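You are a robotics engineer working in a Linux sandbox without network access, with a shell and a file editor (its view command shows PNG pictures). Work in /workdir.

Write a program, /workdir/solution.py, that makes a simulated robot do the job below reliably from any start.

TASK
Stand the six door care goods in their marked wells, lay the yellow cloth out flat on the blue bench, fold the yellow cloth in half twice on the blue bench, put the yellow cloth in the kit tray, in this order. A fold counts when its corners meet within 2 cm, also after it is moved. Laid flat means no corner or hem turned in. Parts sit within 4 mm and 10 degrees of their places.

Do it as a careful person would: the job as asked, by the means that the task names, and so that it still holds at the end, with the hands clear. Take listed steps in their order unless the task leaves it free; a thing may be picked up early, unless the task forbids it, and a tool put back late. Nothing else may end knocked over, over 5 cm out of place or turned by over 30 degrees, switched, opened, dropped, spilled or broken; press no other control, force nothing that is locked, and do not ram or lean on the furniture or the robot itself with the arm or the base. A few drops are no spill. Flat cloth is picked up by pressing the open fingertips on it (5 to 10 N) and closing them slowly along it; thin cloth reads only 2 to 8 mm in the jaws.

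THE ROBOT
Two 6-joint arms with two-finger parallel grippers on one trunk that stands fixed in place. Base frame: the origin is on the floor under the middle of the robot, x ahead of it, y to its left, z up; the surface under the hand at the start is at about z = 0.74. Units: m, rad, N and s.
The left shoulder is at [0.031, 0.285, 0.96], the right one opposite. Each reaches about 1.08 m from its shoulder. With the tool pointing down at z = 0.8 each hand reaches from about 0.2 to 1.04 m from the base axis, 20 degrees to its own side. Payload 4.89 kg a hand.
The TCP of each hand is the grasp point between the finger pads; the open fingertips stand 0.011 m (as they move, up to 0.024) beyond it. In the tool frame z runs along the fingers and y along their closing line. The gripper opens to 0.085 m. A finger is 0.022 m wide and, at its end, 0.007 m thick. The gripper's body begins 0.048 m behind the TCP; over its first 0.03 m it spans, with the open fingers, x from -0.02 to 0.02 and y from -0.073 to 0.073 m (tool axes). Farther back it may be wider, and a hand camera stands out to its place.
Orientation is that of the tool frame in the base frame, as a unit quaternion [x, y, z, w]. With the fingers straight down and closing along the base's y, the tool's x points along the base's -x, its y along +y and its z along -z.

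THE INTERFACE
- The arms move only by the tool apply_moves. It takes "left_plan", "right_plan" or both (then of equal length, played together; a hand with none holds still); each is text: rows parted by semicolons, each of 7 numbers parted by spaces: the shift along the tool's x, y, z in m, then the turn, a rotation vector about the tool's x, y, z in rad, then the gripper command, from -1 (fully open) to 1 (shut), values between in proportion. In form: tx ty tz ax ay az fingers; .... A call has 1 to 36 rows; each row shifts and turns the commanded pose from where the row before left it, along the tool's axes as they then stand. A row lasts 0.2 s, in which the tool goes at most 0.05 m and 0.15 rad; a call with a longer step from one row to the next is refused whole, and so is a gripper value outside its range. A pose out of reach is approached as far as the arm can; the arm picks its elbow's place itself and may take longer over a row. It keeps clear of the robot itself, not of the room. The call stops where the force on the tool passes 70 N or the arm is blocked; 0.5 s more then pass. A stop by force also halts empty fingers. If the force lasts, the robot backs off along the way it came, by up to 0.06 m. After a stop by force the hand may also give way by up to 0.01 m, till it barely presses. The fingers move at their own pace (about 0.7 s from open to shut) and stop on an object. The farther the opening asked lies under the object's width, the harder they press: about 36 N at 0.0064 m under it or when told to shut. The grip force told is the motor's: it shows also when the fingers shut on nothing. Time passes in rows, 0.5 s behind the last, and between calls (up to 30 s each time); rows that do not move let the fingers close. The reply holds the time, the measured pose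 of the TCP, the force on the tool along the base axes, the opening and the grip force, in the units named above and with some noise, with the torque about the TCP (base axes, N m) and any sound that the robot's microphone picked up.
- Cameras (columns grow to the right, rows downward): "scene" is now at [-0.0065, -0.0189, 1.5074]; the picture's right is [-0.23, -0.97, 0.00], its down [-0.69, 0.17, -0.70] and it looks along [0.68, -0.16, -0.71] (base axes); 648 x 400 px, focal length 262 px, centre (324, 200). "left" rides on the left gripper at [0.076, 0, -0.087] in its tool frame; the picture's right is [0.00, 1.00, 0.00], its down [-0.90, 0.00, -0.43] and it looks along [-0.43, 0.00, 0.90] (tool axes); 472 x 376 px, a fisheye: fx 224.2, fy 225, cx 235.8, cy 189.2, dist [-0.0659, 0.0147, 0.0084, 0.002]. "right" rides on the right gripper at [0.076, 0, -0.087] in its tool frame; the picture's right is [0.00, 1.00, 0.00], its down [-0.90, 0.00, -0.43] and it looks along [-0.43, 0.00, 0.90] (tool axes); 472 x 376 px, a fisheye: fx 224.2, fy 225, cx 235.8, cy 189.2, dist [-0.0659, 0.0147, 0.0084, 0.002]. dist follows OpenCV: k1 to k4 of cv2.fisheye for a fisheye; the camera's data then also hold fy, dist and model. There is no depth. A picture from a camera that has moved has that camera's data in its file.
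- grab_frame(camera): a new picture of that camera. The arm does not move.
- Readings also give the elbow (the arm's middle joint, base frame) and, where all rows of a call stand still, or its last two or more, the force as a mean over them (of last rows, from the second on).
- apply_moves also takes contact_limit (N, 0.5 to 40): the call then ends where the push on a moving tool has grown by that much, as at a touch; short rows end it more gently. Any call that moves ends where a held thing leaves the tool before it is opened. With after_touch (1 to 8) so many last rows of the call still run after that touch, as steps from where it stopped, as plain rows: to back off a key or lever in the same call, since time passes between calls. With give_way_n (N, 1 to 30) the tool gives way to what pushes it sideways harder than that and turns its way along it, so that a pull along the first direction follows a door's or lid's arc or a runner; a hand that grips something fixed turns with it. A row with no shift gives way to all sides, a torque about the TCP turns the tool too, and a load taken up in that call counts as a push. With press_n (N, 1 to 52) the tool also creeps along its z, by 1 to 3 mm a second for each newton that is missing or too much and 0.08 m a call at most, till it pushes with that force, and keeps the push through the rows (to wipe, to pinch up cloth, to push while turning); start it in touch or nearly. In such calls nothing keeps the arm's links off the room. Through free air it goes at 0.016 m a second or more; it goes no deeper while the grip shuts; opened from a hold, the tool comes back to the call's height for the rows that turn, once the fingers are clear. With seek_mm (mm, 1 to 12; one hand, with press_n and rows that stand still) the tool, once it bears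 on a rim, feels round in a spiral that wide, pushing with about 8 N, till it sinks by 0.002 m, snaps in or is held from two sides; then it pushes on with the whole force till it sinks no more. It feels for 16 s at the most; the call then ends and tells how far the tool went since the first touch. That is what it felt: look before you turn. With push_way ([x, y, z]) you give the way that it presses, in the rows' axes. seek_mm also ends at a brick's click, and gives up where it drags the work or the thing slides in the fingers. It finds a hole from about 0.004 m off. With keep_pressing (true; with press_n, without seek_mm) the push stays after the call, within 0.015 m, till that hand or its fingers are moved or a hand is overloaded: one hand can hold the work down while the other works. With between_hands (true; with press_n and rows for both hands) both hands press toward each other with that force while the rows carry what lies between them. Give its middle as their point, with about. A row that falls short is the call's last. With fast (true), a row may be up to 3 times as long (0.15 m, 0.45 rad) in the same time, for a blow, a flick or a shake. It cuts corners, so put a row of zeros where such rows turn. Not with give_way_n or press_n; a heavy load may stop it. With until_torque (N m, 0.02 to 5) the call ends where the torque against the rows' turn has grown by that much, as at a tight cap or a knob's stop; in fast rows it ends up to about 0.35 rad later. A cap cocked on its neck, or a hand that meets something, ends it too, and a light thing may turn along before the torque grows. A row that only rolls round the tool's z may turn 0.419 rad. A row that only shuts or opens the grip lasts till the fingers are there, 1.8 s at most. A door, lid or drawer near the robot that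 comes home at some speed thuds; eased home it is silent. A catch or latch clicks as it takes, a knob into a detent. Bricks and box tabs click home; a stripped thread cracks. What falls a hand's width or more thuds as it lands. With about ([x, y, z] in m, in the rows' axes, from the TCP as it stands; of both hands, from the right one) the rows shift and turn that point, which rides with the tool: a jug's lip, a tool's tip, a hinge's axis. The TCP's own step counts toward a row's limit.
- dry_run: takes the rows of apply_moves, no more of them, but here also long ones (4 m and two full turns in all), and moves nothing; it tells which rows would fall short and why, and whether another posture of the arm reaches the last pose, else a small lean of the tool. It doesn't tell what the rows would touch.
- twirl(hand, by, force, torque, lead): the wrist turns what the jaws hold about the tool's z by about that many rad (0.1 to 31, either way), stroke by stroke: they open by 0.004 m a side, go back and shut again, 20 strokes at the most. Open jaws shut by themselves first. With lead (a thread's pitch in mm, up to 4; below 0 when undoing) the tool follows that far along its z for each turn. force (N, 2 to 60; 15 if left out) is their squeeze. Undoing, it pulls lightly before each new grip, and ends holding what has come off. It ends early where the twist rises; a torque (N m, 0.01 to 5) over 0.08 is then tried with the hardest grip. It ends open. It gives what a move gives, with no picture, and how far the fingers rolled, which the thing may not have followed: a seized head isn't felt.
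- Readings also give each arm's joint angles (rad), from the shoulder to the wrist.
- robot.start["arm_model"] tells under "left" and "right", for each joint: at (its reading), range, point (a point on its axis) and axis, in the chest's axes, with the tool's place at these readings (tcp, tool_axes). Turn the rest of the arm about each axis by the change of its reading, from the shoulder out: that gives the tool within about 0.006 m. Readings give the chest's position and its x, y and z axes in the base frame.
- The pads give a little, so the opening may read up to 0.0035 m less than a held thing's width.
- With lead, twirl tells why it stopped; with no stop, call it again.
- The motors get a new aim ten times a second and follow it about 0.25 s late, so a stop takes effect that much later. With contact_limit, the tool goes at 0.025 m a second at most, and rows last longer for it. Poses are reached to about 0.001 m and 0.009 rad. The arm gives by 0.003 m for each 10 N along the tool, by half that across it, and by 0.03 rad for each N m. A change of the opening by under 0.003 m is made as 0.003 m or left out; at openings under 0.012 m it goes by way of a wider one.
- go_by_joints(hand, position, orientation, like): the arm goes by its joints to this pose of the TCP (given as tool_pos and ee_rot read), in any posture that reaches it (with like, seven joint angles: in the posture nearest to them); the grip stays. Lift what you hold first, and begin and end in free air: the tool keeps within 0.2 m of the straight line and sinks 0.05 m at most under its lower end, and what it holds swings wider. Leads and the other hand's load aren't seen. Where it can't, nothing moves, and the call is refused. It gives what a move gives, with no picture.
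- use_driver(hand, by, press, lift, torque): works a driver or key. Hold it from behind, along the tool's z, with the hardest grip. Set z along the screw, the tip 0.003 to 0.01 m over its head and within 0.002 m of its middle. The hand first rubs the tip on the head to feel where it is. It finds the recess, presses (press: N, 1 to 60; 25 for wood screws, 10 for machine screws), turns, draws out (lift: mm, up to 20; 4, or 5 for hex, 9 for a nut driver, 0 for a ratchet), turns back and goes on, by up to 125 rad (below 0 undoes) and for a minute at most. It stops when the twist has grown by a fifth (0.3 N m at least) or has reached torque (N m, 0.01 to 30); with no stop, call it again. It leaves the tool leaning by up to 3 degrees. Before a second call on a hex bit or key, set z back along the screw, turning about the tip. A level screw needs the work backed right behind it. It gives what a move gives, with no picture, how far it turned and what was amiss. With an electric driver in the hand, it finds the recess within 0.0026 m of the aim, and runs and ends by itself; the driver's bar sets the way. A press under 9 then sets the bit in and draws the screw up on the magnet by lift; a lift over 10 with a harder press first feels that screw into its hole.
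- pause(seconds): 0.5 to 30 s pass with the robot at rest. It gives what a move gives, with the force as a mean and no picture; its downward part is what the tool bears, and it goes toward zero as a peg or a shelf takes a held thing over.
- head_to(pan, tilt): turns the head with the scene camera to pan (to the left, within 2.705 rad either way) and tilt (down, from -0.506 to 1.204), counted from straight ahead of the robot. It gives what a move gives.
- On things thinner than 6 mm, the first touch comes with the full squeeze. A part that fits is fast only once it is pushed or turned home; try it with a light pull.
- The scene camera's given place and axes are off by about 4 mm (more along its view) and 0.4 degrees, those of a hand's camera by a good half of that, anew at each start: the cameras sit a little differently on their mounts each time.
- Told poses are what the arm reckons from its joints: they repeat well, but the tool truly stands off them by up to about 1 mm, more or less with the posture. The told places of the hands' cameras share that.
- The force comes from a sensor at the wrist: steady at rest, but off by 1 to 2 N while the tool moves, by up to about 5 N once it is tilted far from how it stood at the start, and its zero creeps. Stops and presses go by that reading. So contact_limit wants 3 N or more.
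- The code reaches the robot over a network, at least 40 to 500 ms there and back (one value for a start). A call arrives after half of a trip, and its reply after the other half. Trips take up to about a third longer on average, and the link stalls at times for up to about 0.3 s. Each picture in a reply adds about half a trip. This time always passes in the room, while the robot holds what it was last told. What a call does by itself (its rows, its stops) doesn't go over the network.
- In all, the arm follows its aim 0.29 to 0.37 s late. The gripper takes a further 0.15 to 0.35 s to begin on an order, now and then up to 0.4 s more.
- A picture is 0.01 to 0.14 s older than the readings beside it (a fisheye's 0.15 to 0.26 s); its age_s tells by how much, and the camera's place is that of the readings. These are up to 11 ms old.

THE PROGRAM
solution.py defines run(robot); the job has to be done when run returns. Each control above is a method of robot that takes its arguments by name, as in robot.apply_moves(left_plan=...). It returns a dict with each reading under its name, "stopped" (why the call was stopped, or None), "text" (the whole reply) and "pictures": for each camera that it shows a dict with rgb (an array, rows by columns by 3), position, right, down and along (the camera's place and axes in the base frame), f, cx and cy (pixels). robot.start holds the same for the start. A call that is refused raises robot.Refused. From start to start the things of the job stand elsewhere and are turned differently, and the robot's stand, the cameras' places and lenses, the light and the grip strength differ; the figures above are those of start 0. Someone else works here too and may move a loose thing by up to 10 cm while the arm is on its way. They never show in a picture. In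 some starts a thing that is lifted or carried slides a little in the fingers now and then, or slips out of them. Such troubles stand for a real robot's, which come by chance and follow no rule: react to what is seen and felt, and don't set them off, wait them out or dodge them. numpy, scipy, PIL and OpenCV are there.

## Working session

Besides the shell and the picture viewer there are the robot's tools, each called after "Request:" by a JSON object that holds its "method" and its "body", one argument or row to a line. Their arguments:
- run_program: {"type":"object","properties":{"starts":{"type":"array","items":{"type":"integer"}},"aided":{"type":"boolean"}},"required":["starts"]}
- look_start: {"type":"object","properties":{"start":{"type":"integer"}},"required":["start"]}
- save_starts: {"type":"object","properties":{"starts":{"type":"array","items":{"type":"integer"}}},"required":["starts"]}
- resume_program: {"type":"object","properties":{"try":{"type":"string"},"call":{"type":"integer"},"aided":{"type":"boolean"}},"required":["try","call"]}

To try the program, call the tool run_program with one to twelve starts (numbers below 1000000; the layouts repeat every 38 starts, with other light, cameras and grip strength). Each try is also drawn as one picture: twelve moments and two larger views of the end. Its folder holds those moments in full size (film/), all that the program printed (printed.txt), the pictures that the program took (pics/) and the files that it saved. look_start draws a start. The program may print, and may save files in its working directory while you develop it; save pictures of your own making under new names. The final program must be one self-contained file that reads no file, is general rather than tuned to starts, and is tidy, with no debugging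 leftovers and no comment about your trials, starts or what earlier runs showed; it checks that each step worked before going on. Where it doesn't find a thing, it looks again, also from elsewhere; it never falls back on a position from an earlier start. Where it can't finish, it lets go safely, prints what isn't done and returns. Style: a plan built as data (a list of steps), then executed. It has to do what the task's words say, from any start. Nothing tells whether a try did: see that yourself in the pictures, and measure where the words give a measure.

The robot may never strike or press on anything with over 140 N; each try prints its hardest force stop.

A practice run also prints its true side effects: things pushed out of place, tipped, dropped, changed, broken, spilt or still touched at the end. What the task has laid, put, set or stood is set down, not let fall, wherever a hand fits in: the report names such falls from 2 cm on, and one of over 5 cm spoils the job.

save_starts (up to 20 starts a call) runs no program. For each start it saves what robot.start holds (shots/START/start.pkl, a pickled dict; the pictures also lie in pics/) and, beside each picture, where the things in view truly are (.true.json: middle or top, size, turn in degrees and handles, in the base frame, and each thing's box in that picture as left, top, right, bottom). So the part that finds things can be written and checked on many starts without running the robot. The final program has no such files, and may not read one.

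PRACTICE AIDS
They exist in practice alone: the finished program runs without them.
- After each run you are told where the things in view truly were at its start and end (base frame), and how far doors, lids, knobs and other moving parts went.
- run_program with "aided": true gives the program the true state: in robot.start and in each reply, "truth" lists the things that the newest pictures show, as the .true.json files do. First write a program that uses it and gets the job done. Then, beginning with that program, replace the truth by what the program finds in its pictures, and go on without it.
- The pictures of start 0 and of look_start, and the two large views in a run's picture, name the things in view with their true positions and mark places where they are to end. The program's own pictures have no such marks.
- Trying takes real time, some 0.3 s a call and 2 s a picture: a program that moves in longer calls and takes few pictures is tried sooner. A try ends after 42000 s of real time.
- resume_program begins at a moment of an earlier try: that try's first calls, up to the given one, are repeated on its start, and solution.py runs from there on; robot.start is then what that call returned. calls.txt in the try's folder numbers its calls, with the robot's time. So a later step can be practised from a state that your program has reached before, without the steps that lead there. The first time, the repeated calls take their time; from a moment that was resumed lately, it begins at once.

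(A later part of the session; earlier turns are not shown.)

```bash
cd /workdir; ls runs/040_start108; cat runs/040_start108/log.txt | cut -c1-250 | tail -50; cat runs/040_start108/printed.txt | tail; sed -n 108,215p src/e_cloth.py
```

```text
calls.txt
d001_look_right.pkl
d002_gdrag_right.pkl
d003_gbit_right.pkl
d004_look_right.pkl
d005_close_left.pkl
d006_close_right.pkl
d007_smoothed_right.pkl
d008_smoothed_right.pkl
d009_gdrag_right.pkl
d010_gbit_right.pkl
film
film.png
log.txt
pics
printed.txt
solution.py
CLOTH look [[0.9, 0.057, 0.741], [0.632, 0.033, 0.762], [0.597, -0.229, 0.741], [0.892, -0.239, 0.745]] 0.762 0.98
OUTLINE area 1.016 len [0.2964 0.2966 0.2943 0.2933] blunt [0.0218 0.0021 0.0008 0.0026] waves [0.0099 0.0012 0.0012 0.0109] corners [[0.606, 0.062], [0.902, 0.055], [0.893, -0.242], [0.599, -0.231]]
== close
  t=1267.7 l [0.6221 0.0129 0.8696] e1.0 w=0.0484 g=0.0 F=[-0.5, 0.5, -0.5] r [ 0.5982 -0.1962  0.8707] e1.0 w=0.0500 g=0.1 F=[-0.3, -0.6, -0.2]   (1s)
CLOTH close [[0.9, 0.057, 0.741], [0.632, 0.033, 0.762], [0.597, -0.229, 0.741], [0.892, -0.239, 0.745]] 0.762 0.98
CLOTH close [[0.9, 0.057, 0.741], [0.632, 0.033, 0.762], [0.597, -0.229, 0.741], [0.892, -0.239, 0.745]] 0.762 0.98
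CLOSE {'left': np.float64(0.0188), 'right': np.float64(0.0023)}
  t=1272.8 l [0.6463 0.0219 0.7936] e0.7 w=0.0000 g=23.5 F=[-0.3, 0.5, -0.3] r [ 0.7661 -0.1067  0.7932] e0.7 w=0.0000 g=20.8 F=[-0.6, -0.4, 0.4]   (2s)
  t=1274.3 l [0.6456 0.0221 0.7691] e0.7 w=0.0000 g=23.6 F=[-0.2, 0.6, 0.6] r [ 0.7662 -0.1067  0.7692] e0.4 w=0.0000 g=21.0 F=[-0.7, -0.3, -0.3]   (2s)
  t=1275.8 r [ 0.7665 -0.106   0.7666] e1.6 w=0.0000 g=21.7 F=[0.2, -0.4, 6.2] {'press_n': 5, 'keep_pressing': True}  (3s)
  t=1280.5 l [0.5975 0.0716 0.7684] e2.3 w=0.0000 g=23.6 F=[3.1, -3.3, 1.2]   (11s)
  t=1282.0 l [0.5978 0.0715 0.8578] e2.2 w=0.0000 g=23.7 F=[5.1, -5.3, -3.6]   (5s)
  t=1283.5 r [ 0.7659 -0.1063  0.858 ] e2.1 w=0.0000 g=21.2 F=[-0.6, 0.1, -0.4]   (3s)
== smoothed
  t=1285.2 l [0.5987 0.1809 0.9623] e2.8 w=0.0504 g=0.1 F=[0.1, 0.6, 0.0] r [ 0.7599 -0.0907  1.0299] e0.7 w=0.0853 g=0.0 F=[0.0, -0.3, -0.5]   (3s)
CLOTH smoothed [[0.788, 0.142, 0.741], [0.566, 0.131, 0.674], [0.586, -0.127, 0.65], [0.695, -0.103, 0.741]] 0.764 0.65
OUTLINE area 0.62 len [0.2208 0.2963 0.1499 0.2793] blunt [0.0015 0.022  0.0148 0.0011] waves [0.0027 0.0182 0.0007 0.0041] corners [[0.592, 0.142], [0.812, 0.14], [0.743, -0.148], [0.593, -0.137]]
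FLAT False
  t=1287.9 l [0.5997 0.1796 0.9596] e0.6 w=0.0504 g=0.1 F=[0.1, 0.8, -0.3] r [ 0.7602 -0.0896  1.03  ] e0.4 w=0.0848 g=0.2 F=[-0.1, -0.6, -0.8]   (1s)
CLOTH smoothed [[0.788, 0.142, 0.741], [0.567, 0.131, 0.673], [0.586, -0.127, 0.65], [0.695, -0.103, 0.741]] 0.764 0.65
OUTLINE area 0.62 len [0.219  0.2947 0.1523 0.2795] blunt [0.0014 0.02   0.0174 0.0017] waves [0.0024 0.0172 0.0008 0.0044] corners [[0.592, 0.143], [0.811, 0.139], [0.745, -0.148], [0.594, -0.137]]
== draw2
  t=1292.0 l [0.622  0.1251 0.7935] e0.9 w=0.0000 g=23.4 F=[-0.2, 0.3, 0.0] r [ 0.6188 -0.1153  0.7939] e1.3 w=0.0000 g=21.3 F=[-0.4, -0.9, -0.3]   (2s)
  t=1293.3 l [0.6218 0.1251 0.7668] e1.0 w=0.0000 g=23.6 F=[-0.4, 0.5, 0.2] r [ 0.6188 -0.1165  0.7658] e0.6 w=0.0000 g=21.8 F=[-0.3, -0.4, 1.7]   (2s)
  t=1294.6 l [0.6219 0.1252 0.7642] e2.6 w=0.0000 g=23.7 F=[-1.1, 0.8, 4.9] r [ 0.6188 -0.1165  0.7658] e0.0 w=0.0000 g=21.5 F=[-0.4, -0.7, 2.8] {'press_n': 4}  (4s)
  t=1296.7 l [0.6046 0.0491 0.7644] e1.0 w=0.0000 g=23.1 F=[0.1, 2.2, 3.9] r [ 0.6044 -0.1915  0.7658] e0.3 w=0.0000 g=22.4 F=[-0.4, 1.3, 4.3] {'press_n': 4}  (9s)
  t=1298.0 l [0.6028 0.0492 0.8119] e2.4 w=0.0000 g=23.3 F=[-0.1, 0.7, -0.8] r [ 0.6032 -0.1925  0.812 ] e2.3 w=0.0000 g=21.5 F=[-0.1, -0.2, -0.3]   (4s)
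CLOTH gdrag [[0.763, 0.08, 0.741], [0.569, 0.056, 0.647], [0.586, -0.207, 0.635], [0.677, -0.149, 0.741]] 0.756 0.59
  t=1302.4 l [0.5386 0.0393 0.7413] e1.2 w=0.0601 g=0.0 F=[-0.9, 2.7, -1.0] r [ 0.5387 -0.1807  0.7404] e0.5 w=0.0601 g=0.1 F=[3.8, -0.5, -1.7]   (2s)
  t=1303.9 l [0.5836 0.0382 0.7398] e0.9 w=0.0601 g=0.0 F=[-1.5, 2.3, -1.4] r [ 0.584  -0.1806  0.7415] e1.0 w=0.0601 g=0.1 F=[3.3, -0.2, -1.7]   (2s)
  t=1306.0 l [0.5797 0.0377 0.7788] e0.6 w=0.0601 g=0.1 F=[-1.1, 2.1, -1.4] r [ 0.5793 -0.1807  0.7781] e0.8 w=0.0601 g=0.0 F=[3.5, -0.4, -2.3]   (5s)
  t=1308.3 l [0.5655 0.0389 0.7604] e0.8 w=0.0140 g=0.1 F=[-1.3, 2.2, -0.9] r [ 0.5651 -0.1807  0.7605] e0.4 w=0.0136 g=0.1 F=[4.0, -0.8, -2.0]   (6s)
  t=1314.4 l [0.5655 0.0389 0.7604] e0.0 w=0.0060 g=0.0 F=[-1.2, 2.5, -1.1] r [ 0.5651 -0.1807  0.7605] e0.0 w=0.0060 g=0.0 F=[4.5, -0.8, -1.9]   (14s)
  t=1316.1 l [0.5652 0.0515 0.7603] e0.8 w=0.0060 g=0.0 F=[-1.5, 2.3, -1.1] r [ 0.5645 -0.1947  0.7597] e0.7 w=0.0060 g=0.0 F=[3.2, -0.3, -2.2]   (4s)
  t=1317.8 l [0.5651 0.0515 0.7602] e0.1 w=0.0004 g=28.4 F=[-1.3, 2.1, -1.1] r [ 0.5644 -0.1947  0.7597] e0.1 w=0.0015 g=26.8 F=[3.7, -0.2, -1.6]   (6s)
BITE 0.008859412086189223 0.5868594120861892
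CLOTH gbit [[0.763, 0.08, 0.741], [0.569, 0.046, 0.671], [0.591, -0.221, 0.675], [0.677, -0.15, 0.741]] 0.755 0.62
Traceback (most recent call last):
  File "solution.py", line 1470, in run
    survey(job); tag("draw2"); draw_out(job); survey(job)
                               ~~~~~~~~^^^^^
  File "solution.py", line 1152, in draw_out
    pair = take_near_edge(job, 0.014)
  File "solution.py", line 1141, in take_near_edge
    check_grip(job.rig, layers)
    ~~~~~~~~~~^^^^^^^^^^^^^^^^^
  File "solution.py", line 949, in check_grip
    raise Trouble("a hand has missed the cloth or a layer of it")
<run_path>.Trouble: a hand has missed the cloth or a layer of it


class Pair:
    """Both hands side by side. xy is the middle between the fingertips, span runs from there to the left ones.

    height counts from the bench, lean points the fingers ahead, splay leans each wrist away from the other,
    turn swings the whole pair to the left, and alike puts both cameras on the left instead of outside.
    """

    def __init__(self, rig, left, right, **state):
        self.rig = rig
        self.bite = 0.0     # how far from the hem's edge the fingertips hold it
        span = (np.asarray(left) - right) / 2
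        self.state = dict(xy=np.asarray(left) - span, span=span, height=0.13, lean=0.0, splay=(0.0, 0.0),
                          turn=0.0, alike=False, gap=0.0) | state

    @staticmethod
    def pose(hand, xy, span, height, lean, splay, turn, alike, gap):
        line = at(heading(np.clip(np.arctan2(span[1], span[0]), 1.15, np.pi - 1.15) + turn))
        out = SIDE[hand] * line
        tilt = Rot.from_rotvec(-lean * line) * Rot.from_rotvec(np.cross(Z, out) * splay[hand == "right"])
        camera = line if alike else out
        R = tilt.as_matrix() @ np.column_stack([camera, np.cross(camera, Z), -Z])
        tips = at(xy, BENCH + height) + SIDE[hand] * Rot.from_euler("z", turn).apply(at(span))
        return tips - R[:, 2] * tip_reach(gap), R, gap

    def go(self, *stations, **options):
        ways = {h: [] for h in HANDS}
        for station in stations:
            self.state.update(station)
            for h in HANDS:
                ways[h].append(self.pose(h, **self.state))
        return self.rig.move(ways, **options)

    def follow(self, y, *stations, **options):
        """Stations given as (x, height, lean)."""
        self.go(*[dict(xy=(x, y), height=height, lean=lean) for x, height, lean in stations], **options)

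    def set_gap(self, gap):
        self.rig.set_gap(HANDS, gap)
        self.state["gap"] = gap

    def squared(self, slack=0.001):
        """The span that the hands have now, turned along y."""
        left, right = (p + R[:, 2] * tip_reach(0) for p, R in (self.rig.pose(h) for h in HANDS))
        return Y[:2] * (np.linalg.norm((left - right)[:2]) / 2 - slack)

    def pinch(self):
        """Presses the open fingertips on the cloth and closes them slowly."""
        self.go(dict(height=0.05), dict(height=0.01))
        self.rig.hold_still(HANDS, 4, press_n=7)
        self.rig.hold_still(HANDS, 4, gap=0.0, press_n=7)
        self.state["gap"] = 0.0
        for hand in HANDS:
            if self.rig.now[hand + "_grasp_force"] < 12:
                self.rig.set_gap([hand], self.rig.width(hand) + 0.004)
                self.rig.set_gap([hand], 0.0)
        check_grip(self.rig)

    def drag(self, left, right):
        """Presses the shut fingertips on the cloth and slides them to these places."""
        self.go(dict(gap=0.0), dict(height=0.03))
        self.go(dict(height=0.002), speed=0.1)
        self.rig.hold_still(HANDS, 3, press_n=4)
        self.rig.move({h: [(self.rig.aim[h][0] + at(goal - self.state["xy"] - SIDE[h] * self.state["span"]),)]
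                       for h, goal in zip(HANDS, (left, right))}, speed=0.06, press_n=4)
        self.go(dict(xy=(left + right) / 2, span=(left - right) / 2, height=0.05))

    def scoop(self, overhang, comb):
        """Lifts the hem that droops over the bench's edge with the lower fingers, on an arc, and shuts the jaws on it.
        Half shut, they first run outward along it by comb, which lays curled corners out."""
        y, span, face = self.state["xy"][1], self.state["span"], FRONT - 0.0025 - 0.011 * np.sin(max(self.state["splay"]))

        def lower_tip(back, height, gap=0.06):
            return dict(xy=(face - back + gap / 2 * np.cos(SIDEWAYS), y), height=height + gap / 2 * np.sin(SIDEWAYS),
                        span=span - comb * Y[:2], gap=gap, lean=SIDEWAYS)

        self.go(dict(xy=(FRONT - 0.03, y), height=0.13, lean=0.5, gap=0.06), lower_tip(0.045, 0.05), lower_tip(0.045, -0.034))
        for back in (0.0035, 0.007, 0.009):
            arc = max(back, min(overhang - 0.01, 0.008))
            self.go(lower_tip(0.02, -0.034), lower_tip(0, -0.034), speed=0.1)
            self.go(lower_tip(0, -0.02), lower_tip(arc, -0.006), lower_tip(arc, 0), lower_tip(back, 0.004), speed=0.05)
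            self.go(lower_tip(back, 0.004, 0.014), rows=7)
            if comb:
                self.set_gap(0.007)
                self.go(dict(span=span), speed=0.02)
            self.set_gap(0.0)
            if max(self.rig.width(h) for h in HANDS) < 0.0065 or back > 0.008:
                break
            self.set_gap(0.06)
        self.bite = self.state["xy"][0] - FRONT + overhang - 0.002

    def stretch(self):
        """Pulls the held edge taut."""
        self.go(dict(span=(CLOTH_SIDE / 2 + 0.04) * Y[:2]), contact_limit=3)
        check_grip(self.rig)
        span = self.squared(0.003)
        self.state.update(span=span, splay=(0, 0) if span[1] > 0.1 else (0.25, 0.25))

    def loosen(self, gap):
        self.set_gap(max(gap, *(self.rig.width(h) + 0.008 for h in HANDS)))

    def slide_off(self, gap, outward):
        """Opens a little and slides the hands apart, off the cloth, so that their pulls on it cancel."""
        self.loosen(gap)
        self.go(dict(span=self.state["span"] + outward * Y[:2], height=self.state["height"] + 0.007), speed=0.06)

    def withdraw(self, gap=0.04):
        """Draws the fingers back along their length, opens them to this gap and lifts them."""
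```

View /workdir/runs/040_start108/film.png

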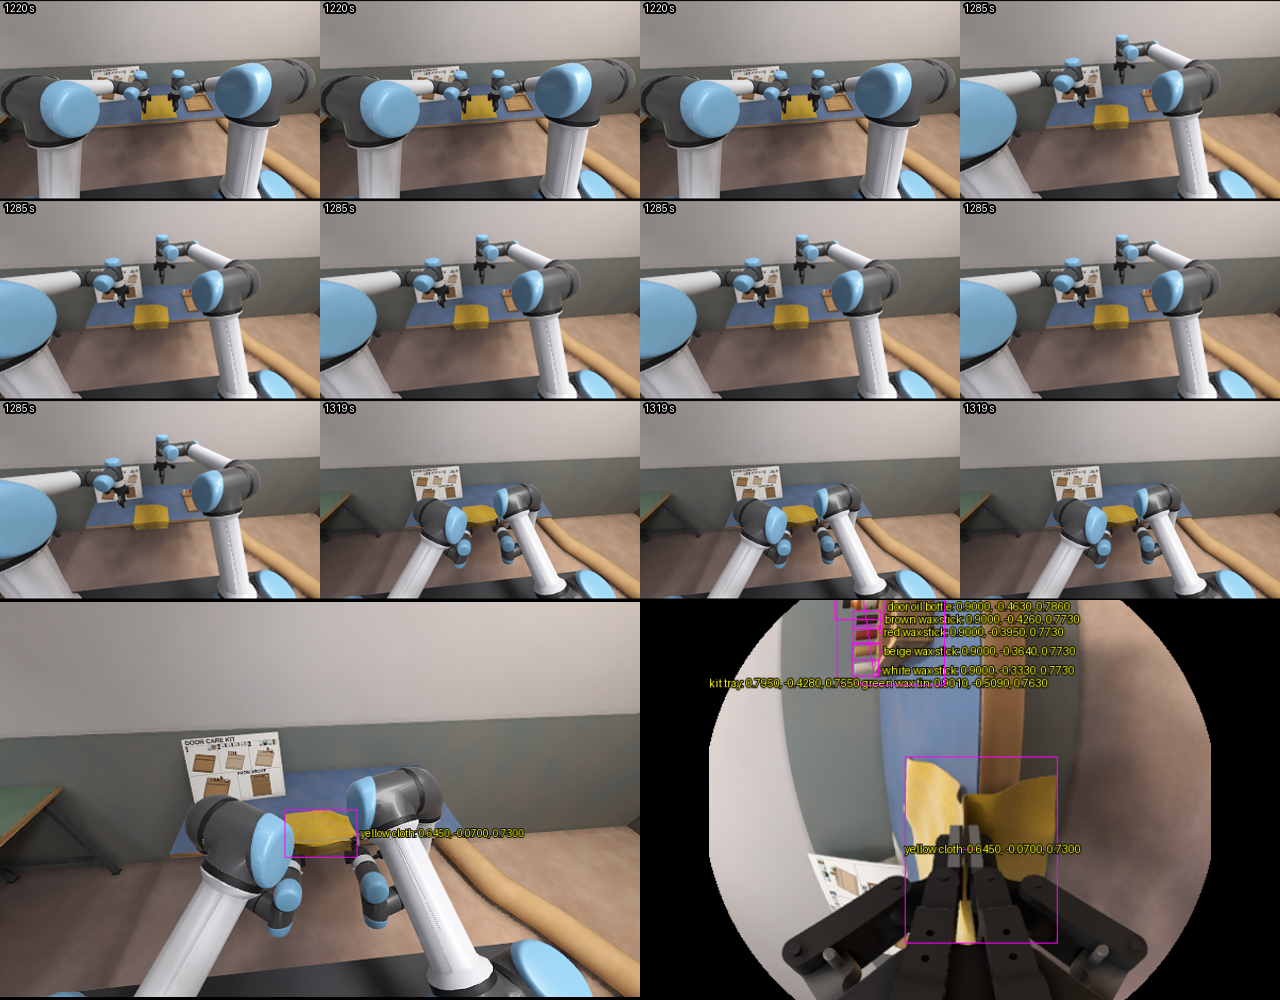

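```bash
cd /workdir; export OMP_NUM_THREADS=1; cat dev/raw.py; cat dev/zoom.py; python dev/raw.py 1.3 3 runs/040_start108/d005* runs/040_start108/d004* runs/040_start108/d007* runs/040_start108/d009* runs/040_start108/d010*; ls runs/040_start108/film runs/040_start108/pics | head -40; diff <(sed -n '/^def lies_flat/,/^def spread/p' dev/src_035/e_cloth.py) <(sed -n '/^def lies_flat/,/^def spread/p' src/e_cloth.py); sed -n '/^def draw_out/,/^def lies_flat/p' dev/src_035/e_cloth.py
```

```text
import sys,pickle,glob,numpy as np,cv2
# raw.py scale per file... : montage of raw pictures (pkl or png) -> pics/m.png
s=float(sys.argv[1]); per=int(sys.argv[2]); ims=[]
for f in sys.argv[3:]:
    im=pickle.load(open(f,'rb'))['rgb'][...,:3][...,::-1].copy() if f.endswith('pkl') else cv2.imread(f)
    im=cv2.resize(im,(int(472*s),int(376*s)),interpolation=cv2.INTER_AREA if s<1 else cv2.INTER_CUBIC)
    cv2.putText(im,f.split('start')[-1][:28],(3,14),0,.45,(0,255,255),1); ims.append(im)
while len(ims)%per: ims.append(0*ims[0])
cv2.imwrite('/workdir/pics/m.png',np.vstack([np.hstack(ims[i:i+per]) for i in range(0,len(ims),per)]))
# zoom.py corner half per files : crops round the true corner -> pics/m.png
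import sys,pickle,cv2,numpy as np
sys.path.insert(0,'/workdir/dev'); from vis import project
k,h,per=map(int,sys.argv[1:4]); ims=[]
for f in sys.argv[4:]:
    p=pickle.load(open(f,'rb')); c=[t for t in p['truth'] if t['name']=='yellow cloth']
    if not c: continue
    for q in ('position','right','down','along','dist'): p[q]=np.array(p[q])
    u,v=project(p,np.array(c[0]['own_corners'][k])); S=420
    M=np.array([[S/2/h,0,S/2-u*S/2/h],[0,S/2/h,S/2-v*S/2/h]])
    im=cv2.warpAffine(p['rgb'][...,:3][...,::-1].copy(),M,(S,S),flags=cv2.INTER_CUBIC); cv2.circle(im,(S//2,S//2),3,(0,0,255),1)
    cv2.putText(im,f.split('/')[-1][:22],(3,14),0,.5,(255,255,255),1); ims.append(im)
while len(ims)%per: ims.append(0*ims[0])
cv2.imwrite('/workdir/pics/m.png',np.vstack([np.hstack(ims[i:i+per]) for i in range(0,len(ims),per)]))
runs/040_start108/film:
00_1220s.png
01_1220s.png
02_1220s.png
03_1285s.png
04_1285s.png
05_1285s.png
06_1285s.png
07_1285s.png
08_1285s.png
09_1319s.png
10_1319s.png
11_1319s.png

runs/040_start108/pics:
719_right.json
719_right.png
722_right.json
722_right.png
729_right.json
729_right.png
738_right.json
738_right.png
746_right.json
746_right.png
749_left.json
749_left.png
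751_right.json
751_right.png
761_right.json
761_right.png
764_right.json
764_right.png
771_right.json
771_right.png
780_right.json
780_right.png
4,10c4,11
<     survey(job)
<     if job.shape != "flat":
<         return False
<     if DEV: tag("close")
<     ends, lack = close_corners(job)
<     if lack > 0.007:
<         smooth_corners(job, ends)
---
>     for again in (True, True, False):
>         if not survey(job).is_square(1 if job.attempt < 2 else 1.5):
>             return False
>         if DEV: tag("close")
>         hand, lack = max(near_corner_lacks(job).items(), key=lambda item: item[1])
>         if lack < 0.007 or not again:
>             break
>         smooth_corner(job, hand, lack)
12,13d12
<         survey(job)
<         ends, lack = close_corners(job)
def draw_out(job):
    """Hangs the cloth by its near corners and draws it back on to the bench over the front edge."""
    pair = take_near_edge(job, 0.014)
    hang(pair, LANE)
    if pair.state["span"][1] < CLOTH_SIDE / 2 - 0.018:
        pair.stretch()
    pair.follow(LANE, *OVER_THE_EDGE, (0.855, 0.07, 0.0), (0.875, 0.03, 0.05), speed=0.18)
    check_grip(job.rig)
    pair.loosen(0.016)
    pair.follow(LANE, (0.908, 0.018, 0.25), speed=0.08)
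    pair.go(dict(gap=0.04, height=0.04), dict(xy=(0.86, LANE), height=0.12))


def close_corners(job):
    """Looks at the near corners from straight above. Gives where they begin and how much the blunter one lacks."""
    left, right = job.cloth.near_corners()
    Pair(job.rig, left - 0.035 * Y[:2], right + 0.035 * Y[:2], height=0.11, gap=0.05).go({})
    ends, lacks = [], []
    for hand, k, (x, y) in zip(HANDS, (0, 3), (left, right)):
        window = x - 0.03, x + 0.075, *sorted((y + 0.03 * SIDE[hand], y - 0.075 * SIDE[hand]))
        part = Outline(job.rig.look(hand), BENCH + 0.001, window)
        ends.append(part.corners[k] + part.blunt[k] * unit(job.cloth.middle - part.corners[k]))
        lacks.append(part.blunt[k])
    if DEV: print("CLOSE", np.round(ends, 4).tolist(), np.round(lacks, 4))
    return ends, max(lacks)


def smooth_corners(job, ends):
    """Strokes the near corners outward, just clear of the cloth; a rise on the way turns a flap up and over."""
    def inside(distance, height):
        left, right = (end + distance * unit(job.cloth.middle - end) for end in ends)
        return dict(xy=(left + right) / 2, span=(left - right) / 2, height=height)

    pair = Pair(job.rig, *ends)
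    pair.go(inside(0.035, 0.08), inside(0.035, 0.03))
    pair.go(inside(0.035, 0.006), speed=0.05)
    pair.go(inside(0.018, 0.006), inside(0.01, 0.009), inside(0, 0.006), inside(-0.012, 0.003), speed=0.02)
    pair.go(inside(-0.012, 0.08))


def lies_flat(job):
```

View /workdir/pics/m.png

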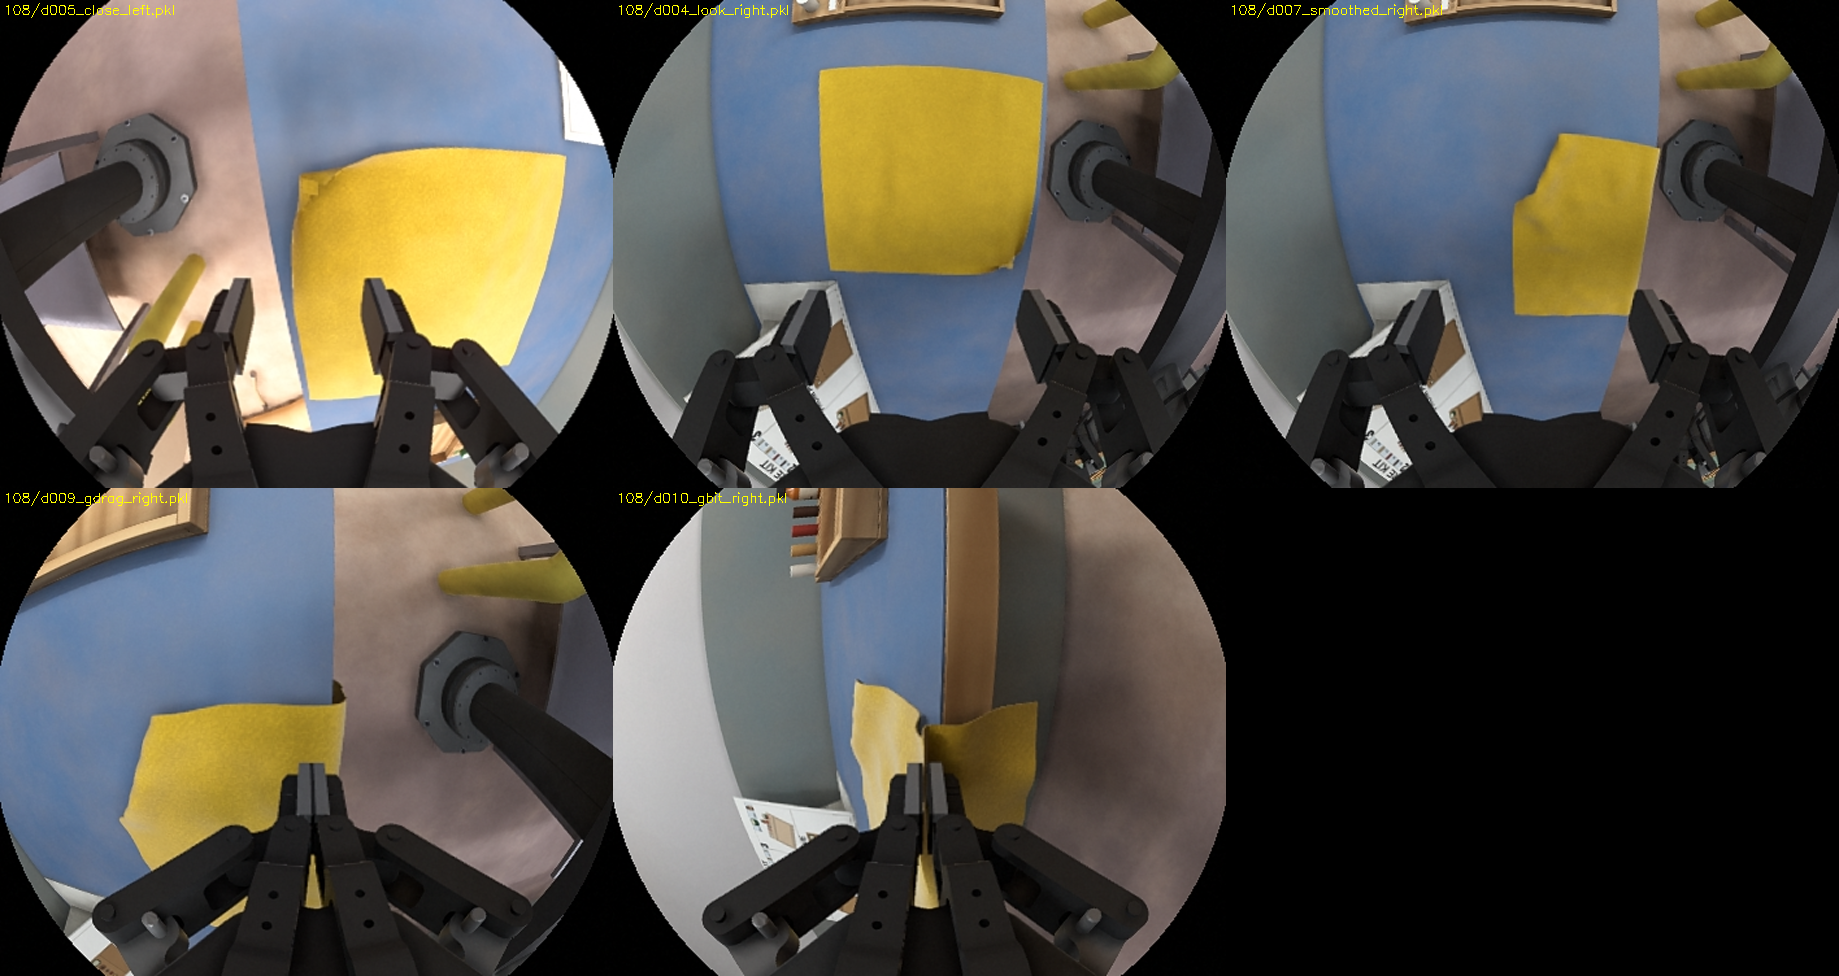

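```bash
cd /workdir; grep -l "smoothed" runs/0*/log.txt; for f in $(grep -l "smoothed" runs/03[23]*/log.txt); do echo $f; grep -E "^CLOSE|^== smoothed|^CLOTH (close|smoothed)" $f | cut -c1-170; done; echo; grep -h "^CLOSE" runs/03[23]*/log.txt | sed 's/.*\]\] //' | tr '\n' ' '; sed -n '/^def lies_flat/,/^def double_over/p' dev/src_035/e_cloth.py; grep -c . runs/035_start1*/printed.txt; cat runs/035_start1*/printed.txt | sort | uniq -c | sort -rn | head -30
```

```text
runs/029_start48/log.txt
runs/030_start48/log.txt
runs/032_start67/log.txt
runs/032_start69/log.txt
runs/032_start70/log.txt
runs/032_start73/log.txt
runs/033_start50/log.txt
runs/040_start108/log.txt
runs/032_start67/log.txt
CLOTH close [[0.894, 0.055, 0.741], [0.891, -0.237, 0.746], [0.596, -0.241, 0.741], [0.605, 0.045, 0.75]] 0.75 0.98
CLOTH close [[0.894, 0.055, 0.741], [0.891, -0.237, 0.746], [0.596, -0.241, 0.741], [0.605, 0.045, 0.75]] 0.75 0.98
CLOSE [[0.6065, 0.0478], [0.5975, -0.238]] [0.0086 0.0008]
== smoothed
CLOTH smoothed [[0.894, 0.055, 0.741], [0.891, -0.237, 0.746], [0.596, -0.241, 0.741], [0.602, 0.048, 0.75]] 0.75 0.98
CLOTH smoothed [[0.894, 0.055, 0.741], [0.891, -0.237, 0.746], [0.596, -0.241, 0.741], [0.602, 0.048, 0.75]] 0.75 0.98
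CLOTH smoothed [[0.894, 0.055, 0.741], [0.891, -0.237, 0.746], [0.596, -0.241, 0.741], [0.602, 0.048, 0.75]] 0.75 0.98
CLOSE [[0.6052, 0.0484], [0.5973, -0.2379]] [0.008  0.0007]
CLOTH close [[0.894, 0.055, 0.741], [0.891, -0.237, 0.746], [0.596, -0.241, 0.741], [0.602, 0.048, 0.75]] 0.75 0.98
CLOTH close [[0.894, 0.055, 0.741], [0.891, -0.237, 0.746], [0.596, -0.241, 0.741], [0.602, 0.048, 0.75]] 0.75 0.98
CLOSE [[0.604, 0.048], [0.5987, -0.2377]] [0.0078 0.0014]
== smoothed
CLOTH smoothed [[0.894, 0.055, 0.741], [0.891, -0.237, 0.746], [0.596, -0.241, 0.741], [0.602, 0.048, 0.75]] 0.75 0.98
CLOTH smoothed [[0.894, 0.055, 0.741], [0.891, -0.237, 0.746], [0.596, -0.241, 0.741], [0.602, 0.048, 0.75]] 0.75 0.98
CLOTH smoothed [[0.894, 0.055, 0.741], [0.891, -0.237, 0.746], [0.596, -0.241, 0.741], [0.602, 0.048, 0.75]] 0.75 0.98
CLOSE [[0.6049, 0.0483], [0.5974, -0.238]] [0.0079 0.0007]
CLOTH close [[0.6, 0.058, 0.741], [0.6, -0.236, 0.741], [0.895, -0.243, 0.744], [0.897, 0.051, 0.741]] 0.747 1.0
CLOTH close [[0.6, 0.058, 0.741], [0.6, -0.236, 0.741], [0.895, -0.243, 0.744], [0.897, 0.051, 0.741]] 0.747 1.0
CLOSE [[0.6016, 0.0578], [0.6015, -0.235]] [0.0007 0.0013]
runs/032_start69/log.txt
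CLOTH close [[0.605, 0.051, 0.741], [0.608, -0.233, 0.755], [0.899, -0.241, 0.741], [0.898, 0.053, 0.741]] 0.755 0.98
CLOTH close [[0.605, 0.051, 0.741], [0.608, -0.233, 0.755], [0.899, -0.241, 0.741], [0.898, 0.053, 0.741]] 0.755 0.98
CLOSE [[0.6068, 0.0505], [0.6066, -0.2263]] [0.0031 0.0052]
== smoothed
CLOTH smoothed [[0.605, 0.051, 0.741], [0.601, -0.238, 0.752], [0.897, -0.243, 0.741], [0.897, 0.05, 0.741]] 0.752 1.0
CLOTH smoothed [[0.605, 0.051, 0.741], [0.601, -0.238, 0.752], [0.897, -0.243, 0.741], [0.897, 0.05, 0.741]] 0.752 1.0
CLOTH smoothed [[0.605, 0.051, 0.741], [0.601, -0.238, 0.752], [0.897, -0.243, 0.741], [0.897, 0.05, 0.741]] 0.752 1.0
CLOSE [[0.6067, 0.0509], [0.6027, -0.2338]] [0.0032 0.0051]
runs/032_start70/log.txt
CLOTH close [[0.905, 0.054, 0.741], [0.628, 0.061, 0.741], [0.605, -0.228, 0.747], [0.898, -0.238, 0.744]] 0.753 0.99
CLOTH close [[0.905, 0.054, 0.741], [0.628, 0.061, 0.741], [0.605, -0.228, 0.747], [0.898, -0.238, 0.744]] 0.753 0.99
CLOSE [[0.6248, 0.0477], [0.6063, -0.2268]] [0.0052 0.0007]
== smoothed
CLOTH smoothed [[0.883, 0.078, 0.741], [0.599, 0.088, 0.741], [0.583, -0.206, 0.746], [0.877, -0.215, 0.744]] 0.75 1.0
CLOTH smoothed [[0.883, 0.078, 0.741], [0.599, 0.088, 0.741], [0.583, -0.206, 0.746], [0.877, -0.215, 0.744]] 0.75 1.0
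CLOTH smoothed [[0.883, 0.078, 0.741], [0.599, 0.088, 0.741], [0.583, -0.206, 0.746], [0.877, -0.215, 0.744]] 0.75 1.0
CLOSE [[0.5984, 0.0819], [0.5854, -0.205]] [0.0007 0.0006]
runs/032_start73/log.txt
CLOTH close [[0.603, 0.056, 0.743], [0.611, -0.223, 0.752], [0.894, -0.239, 0.741], [0.897, 0.056, 0.741]] 0.752 0.99
CLOTH close [[0.603, 0.056, 0.743], [0.611, -0.223, 0.752], [0.894, -0.239, 0.741], [0.897, 0.056, 0.741]] 0.752 0.99
CLOSE [[0.6067, 0.0567], [0.6103, -0.219]] [0.0034 0.0085]
== smoothed
CLOTH smoothed [[0.6, 0.053, 0.743], [0.601, -0.236, 0.752], [0.892, -0.242, 0.741], [0.893, 0.052, 0.741]] 0.752 0.98
CLOTH smoothed [[0.6, 0.053, 0.743], [0.601, -0.236, 0.752], [0.892, -0.242, 0.741], [0.893, 0.052, 0.741]] 0.752 0.98
CLOTH smoothed [[0.6, 0.053, 0.743], [0.601, -0.236, 0.752], [0.892, -0.242, 0.741], [0.893, 0.052, 0.741]] 0.752 0.98
CLOSE [[0.6029, 0.0537], [0.6007, -0.2314]] [0.0027 0.0057]
runs/033_start50/log.txt
CLOTH close [[0.896, 0.056, 0.741], [0.609, 0.046, 0.753], [0.604, -0.238, 0.748], [0.895, -0.238, 0.745]] 0.753 1.0
CLOTH close [[0.896, 0.056, 0.741], [0.609, 0.046, 0.753], [0.604, -0.238, 0.748], [0.895, -0.238, 0.745]] 0.753 1.0
CLOSE [[0.612, 0.0479], [0.6051, -0.2332]] [0.0111 0.0007]
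== smoothed
CLOTH smoothed [[0.896, 0.056, 0.741], [0.605, 0.052, 0.752], [0.604, -0.238, 0.748], [0.895, -0.238, 0.745]] 0.752 1.0
CLOTH smoothed [[0.896, 0.056, 0.741], [0.605, 0.052, 0.752], [0.604, -0.238, 0.748], [0.895, -0.238, 0.745]] 0.752 1.0
CLOTH smoothed [[0.896, 0.056, 0.741], [0.605, 0.052, 0.752], [0.604, -0.238, 0.748], [0.895, -0.238, 0.745]] 0.752 1.0
CLOSE [[0.6083, 0.052], [0.605, -0.2335]] [0.0057 0.0007]
CLOTH close [[0.603, 0.055, 0.741], [0.896, 0.055, 0.741], [0.898, -0.241, 0.741], [0.603, -0.241, 0.741]] 0.747 1.0
CLOTH close [[0.603, 0.055, 0.741], [0.896, 0.055, 0.741], [0.898, -0.241, 0.741], [0.603, -0.241, 0.741]] 0.747 1.0
CLOSE [[0.6047, 0.0546], [0.6032, -0.2368]] [0.0036 0.0028]

[0.0036 0.0018] [0.0016 0.0022] [0.0008 0.0012] [0.0011 0.0018] [0.0019 0.0004] [0.0049 0.001 ] [0.0086 0.0008] [0.008  0.0007] [0.0078 0.0014] [0.0079 0.0007] [0.0007 0.0013] [0.0027 0.0011] [0.0031 0.0052] [0.0032 0.0051] [0.0052 0.0007] [0.0007 0.0006] [0.0028 0.0014] [0.0034 0.0085] [0.0027 0.0057] [0.001  0.0025] [0.0005 0.0025] [0.0111 0.0007] [0.0057 0.0007] [0.0036 0.0028] [0.0022 0.002 ] [0.0005 0.0028] [0.0021 0.0027] [0.0013 0.0006] [0.0023 0.0007] [0.0004 0.0011] [0.0023 0.0014] [0.0016 0.002 ] [0.0026 0.    ] def lies_flat(job):
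    """Looks at the cloth, then closely at its near corners, and smooths them where they curl. A corner that
    three more draws have not opened is left as it is."""
    survey(job)
    if job.shape != "flat":
        return False
    if DEV: tag("close")
    ends, lack = close_corners(job)
    if lack > 0.007:
        smooth_corners(job, ends)
        if DEV: tag("smoothed")
        survey(job)
        ends, lack = close_corners(job)
    sharp = lack < (0.007 if job.redraws else 0.0045) and job.cloth.blunt[1:3].max() < 0.007
    if not sharp:
        print("a corner of the cloth is not flat")
    return job.shape == "flat" and (sharp or job.redraws > 2)


def spread(job):
    """Works on the cloth as its outline calls for, till it lies flat."""
    for _ in range(3):
        if lies_flat(job):
            return
        job.redraws += job.shape == "flat"
        if DEV: tag("g")
        (open_heap if job.cloth.is_heap() else draw_by_side if job.cloth.has_side_turned_in() else draw_out)(job)
        if DEV: tag("r")
    if not lies_flat(job):
        raise Trouble("the cloth does not lie flat yet")


def double_over(pair):
runs/035_start100/printed.txt:0
runs/035_start101/printed.txt:0
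runs/035_start102/printed.txt:4
runs/035_start103/printed.txt:5
runs/035_start104/printed.txt:1
runs/035_start105/printed.txt:2
runs/035_start106/printed.txt:0
runs/035_start107/printed.txt:2
runs/035_start108/printed.txt:17
runs/035_start109/printed.txt:10
runs/035_start110/printed.txt:6
runs/035_start111/printed.txt:1
      8 a corner of the cloth is not flat
      7 stand good 3 of 6 in its well: a finger has met something
      6 lay the cloth out flat: the cloth does not lie flat yet
      5 fold the cloth in half again: a hand has missed the cloth or a layer of it
      2 stand good 6 of 6 in its well: stopped in row 5 (right hand): the held thing left the tool; the commanded pose is now the measured one
      2 stand good 5 of 6 in its well: stopped in row 8 (right hand): the held thing left the tool; the commanded pose is now the measured one
      1 stand good 6 of 6 in its well: stopped in row 9 (left hand): the held thing left the tool; the commanded pose is now the measured one
      1 stand good 6 of 6 in its well: stopped in row 8 (left hand): the held thing left the tool; the commanded pose is now the measured one
      1 stand good 5 of 6 in its well: stopped in row 7 (right hand): the held thing left the tool; the commanded pose is now the measured one
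      1 stand good 5 of 6 in its well: stopped in row 4 (right hand): the held thing left the tool; the commanded pose is now the measured one
      1 stand good 5 of 6 in its well: stopped in row 17 (right hand): the held thing left the tool; the commanded pose is now the measured one
      1 stand good 5 of 6 in its well: stopped in row 12 (right hand): the held thing left the tool; the commanded pose is now the measured one
      1 stand good 5 of 6 in its well: stopped in row 11 (left hand): the held thing left the tool; the commanded pose is now the measured one
      1 stand good 4 of 6 in its well: stopped in row 4 (right hand): the held thing left the tool; the commanded pose is now the measured one
      1 stand good 4 of 6 in its well: stopped in row 20 (right hand): the held thing left the tool; the commanded pose is now the measured one
      1 stand good 3 of 6 in its well: stopped in row 29 (right hand): the held thing left the tool; the commanded pose is now the measured one
      1 stand good 3 of 6 in its well: stopped in row 11 (right hand): the held thing left the tool; the commanded pose is now the measured one
      1 stand good 2 of 6 in its well: stopped in row 9 (right hand): the held thing left the tool; the commanded pose is now the measured one
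      1 stand good 2 of 6 in its well: stopped in row 25 (right hand): the held thing left the tool; the commanded pose is now the measured one
      1 stand good 1 of 6 in its well: stopped in row 4 (left hand): the held thing left the tool; the commanded pose is now the measured one
      1 stand good 1 of 6 in its well: stopped in row 25 (right hand): the held thing left the tool; the commanded pose is now the measured one
      1 lay the cloth out flat: a hand has missed the cloth or a layer of it
      1 Not done: stand good 3 of 6 in its well; stand good 4 of 6 in its well; stand good 5 of 6 in its well; stand good 6 of 6 in its well; slide the tray aside; lay the cloth out flat; fold the cloth in half; turn the cloth lengthwise; fold the cloth in half again; slide the tray back; put the cloth in the tray
      1 Not done: fold the cloth in half again; slide the tray back; put the cloth in the tray
```

```bash
cd /workdir; cat runs/035_start108/printed.txt | cut -c1-150; ls runs/035_start108/pics/*.png | sed 's/.*\///' | tr '\n' ' ' | cut -c1-2500; echo; sed -n '1,3p' runs/035_start108/calls.txt | cut -c1-200; wc -l runs/035_start108/calls.txt
```

```text
stand good 1 of 6 in its well: stopped in row 25 (right hand): the held thing left the tool; the commanded pose is now the measured one
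stand good 4 of 6 in its well: stopped in row 4 (right hand): the held thing left the tool; the commanded pose is now the measured one
stand good 6 of 6 in its well: stopped in row 5 (right hand): the held thing left the tool; the commanded pose is now the measured one
lay the cloth out flat: the cloth does not lie flat yet
a corner of the cloth is not flat
lay the cloth out flat: the cloth does not lie flat yet
a corner of the cloth is not flat
lay the cloth out flat: the cloth does not lie flat yet
a corner of the cloth is not flat
a corner of the cloth is not flat
lay the cloth out flat: the cloth does not lie flat yet
a corner of the cloth is not flat
fold the cloth in half again: a hand has missed the cloth or a layer of it
fold the cloth in half again: a hand has missed the cloth or a layer of it
fold the cloth in half again: a hand has missed the cloth or a layer of it
fold the cloth in half again: a hand has missed the cloth or a layer of it
Not done: fold the cloth in half again; slide the tray back; put the cloth in the tray

1 2.1 s apply_moves
2 3.2 s pause
3 3.3 s grab_frame
807 runs/035_start108/calls.txtls: cannot access 'runs/035_start108/pics/*.png': No such file or directory
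```

```bash
cd /workdir; ls runs/035_start108 runs/035_start108/pics | tr '\n' ' ' | cut -c1-3000; du -sh runs; df -h /workdir | tail -1
```

```text
runs/035_start108: calls.txt film.png printed.txt solution.py 
4.1G	runs
/dev/vda        252G  5.7G   76G   7% /ls: cannot access 'runs/035_start108/pics': No such file or directory
```

```bash
cd /workdir; diff dev/src_035/e_cloth.py src/e_cloth.py; diff dev/src_035/a_view.py src/a_view.py; diff dev/src_035/b_rig.py src/b_rig.py; diff dev/src_035/f_plan.py src/f_plan.py; grep -n "OTHER" src/*.py
```

```text
55a56,59
>     def is_square(self, slack):
>         """Whether the cloth lies open but for its corners."""
>         return self.area > 1 - 0.015 * slack and self.lengths.min() > CLOTH_SIDE - 0.008 * slack and self.blunt.max() < 0.035
> 
57c61
<         if self.area > 1 - 0.015 * slack and self.lengths.min() > CLOTH_SIDE - 0.008 * slack and self.blunt.max() < 0.015:
---
>         if self.is_square(slack) and self.blunt.max() < 0.015:
316,317c320,321
< def close_corners(job):
<     """Looks at the near corners from straight above. Gives where they begin and how much the blunter one lacks."""
---
> def near_corner_lacks(job):
>     """How much each near corner lacks, by the worse of the whole view and a close one from straight above."""
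320c324
<     ends, lacks = [], []
---
>     lacks = {}
323,340c327,345
<         part = Outline(job.rig.look(hand), BENCH + 0.001, window)
<         ends.append(part.corners[k] + part.blunt[k] * unit(job.cloth.middle - part.corners[k]))
<         lacks.append(part.blunt[k])
<     if DEV: print("CLOSE", np.round(ends, 4).tolist(), np.round(lacks, 4))
<     return ends, max(lacks)
< 
< 
< def smooth_corners(job, ends):
<     """Strokes the near corners outward, just clear of the cloth; a rise on the way turns a flap up and over."""
<     def inside(distance, height):
<         left, right = (end + distance * unit(job.cloth.middle - end) for end in ends)
<         return dict(xy=(left + right) / 2, span=(left - right) / 2, height=height)
< 
<     pair = Pair(job.rig, *ends)
<     pair.go(inside(0.035, 0.08), inside(0.035, 0.03))
<     pair.go(inside(0.035, 0.006), speed=0.05)
<     pair.go(inside(0.018, 0.006), inside(0.01, 0.009), inside(0, 0.006), inside(-0.012, 0.003), speed=0.02)
<     pair.go(inside(-0.012, 0.08))
---
>         lacks[hand] = max(Outline(job.rig.look(hand), BENCH + 0.001, window).blunt[k], job.cloth.blunt[k] - 0.003)
>     if DEV: print("CLOSE", {h: round(v, 4) for h, v in lacks.items()})
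>     return lacks
> 
> 
> def smooth_corner(job, hand, lack):
>     """Strokes this hand's near corner outward, just clear of the cloth, while the other hand holds the cloth down."""
>     rig, other, corner = job.rig, OTHER[hand], job.cloth.corners[0 if hand == "left" else 3]
>     inward, start = unit(job.cloth.middle - corner), 0.025 + 1.8 * lack
>     spots = {hand: corner + start * inward, other: corner + 0.23 * inward}
>     pair = Pair(rig, spots["left"], spots["right"], splay=(0.1, 0.1))
>     pair.go({}, dict(height=0.03))
>     pair.go(dict(height=0.005), speed=0.05)
>     rig.move({other: [(rig.aim[other][0] - 0.004 * Z,), ()]}, rows=2, press_n=5, keep_pressing=True)
>     p = rig.aim[hand][0]
>     rig.move({hand: [(p + at((distance - start) * inward, rise),)
>                      for distance, rise in ((start - 0.015, 0), (lack + 0.01, 0.003), (lack, 0), (-0.012, -0.002))]}, speed=0.02)
>     for h in (hand, other):
>         rig.rise(h, BENCH + 0.12)
346,352c351,358
<     survey(job)
<     if job.shape != "flat":
<         return False
<     if DEV: tag("close")
<     ends, lack = close_corners(job)
<     if lack > 0.007:
<         smooth_corners(job, ends)
---
>     for again in (True, True, False):
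>         if not survey(job).is_square(1 if job.attempt < 2 else 1.5):
>             return False
>         if DEV: tag("close")
>         hand, lack = max(near_corner_lacks(job).items(), key=lambda item: item[1])
>         if lack < 0.007 or not again:
>             break
>         smooth_corner(job, hand, lack)
354,355d359
<         survey(job)
<         ends, lack = close_corners(job)
11a12
> OTHER = {"left": "right", "right": "left"}
src/a_view.py:12:OTHER = {"left": "right", "right": "left"}
src/d_goods.py:142:    park(job, OTHER[hand])
src/d_goods.py:268:    park(job, OTHER[hand])
src/e_cloth.py:334:    rig, other, corner = job.rig, OTHER[hand], job.cloth.corners[0 if hand == "left" else 3]
```

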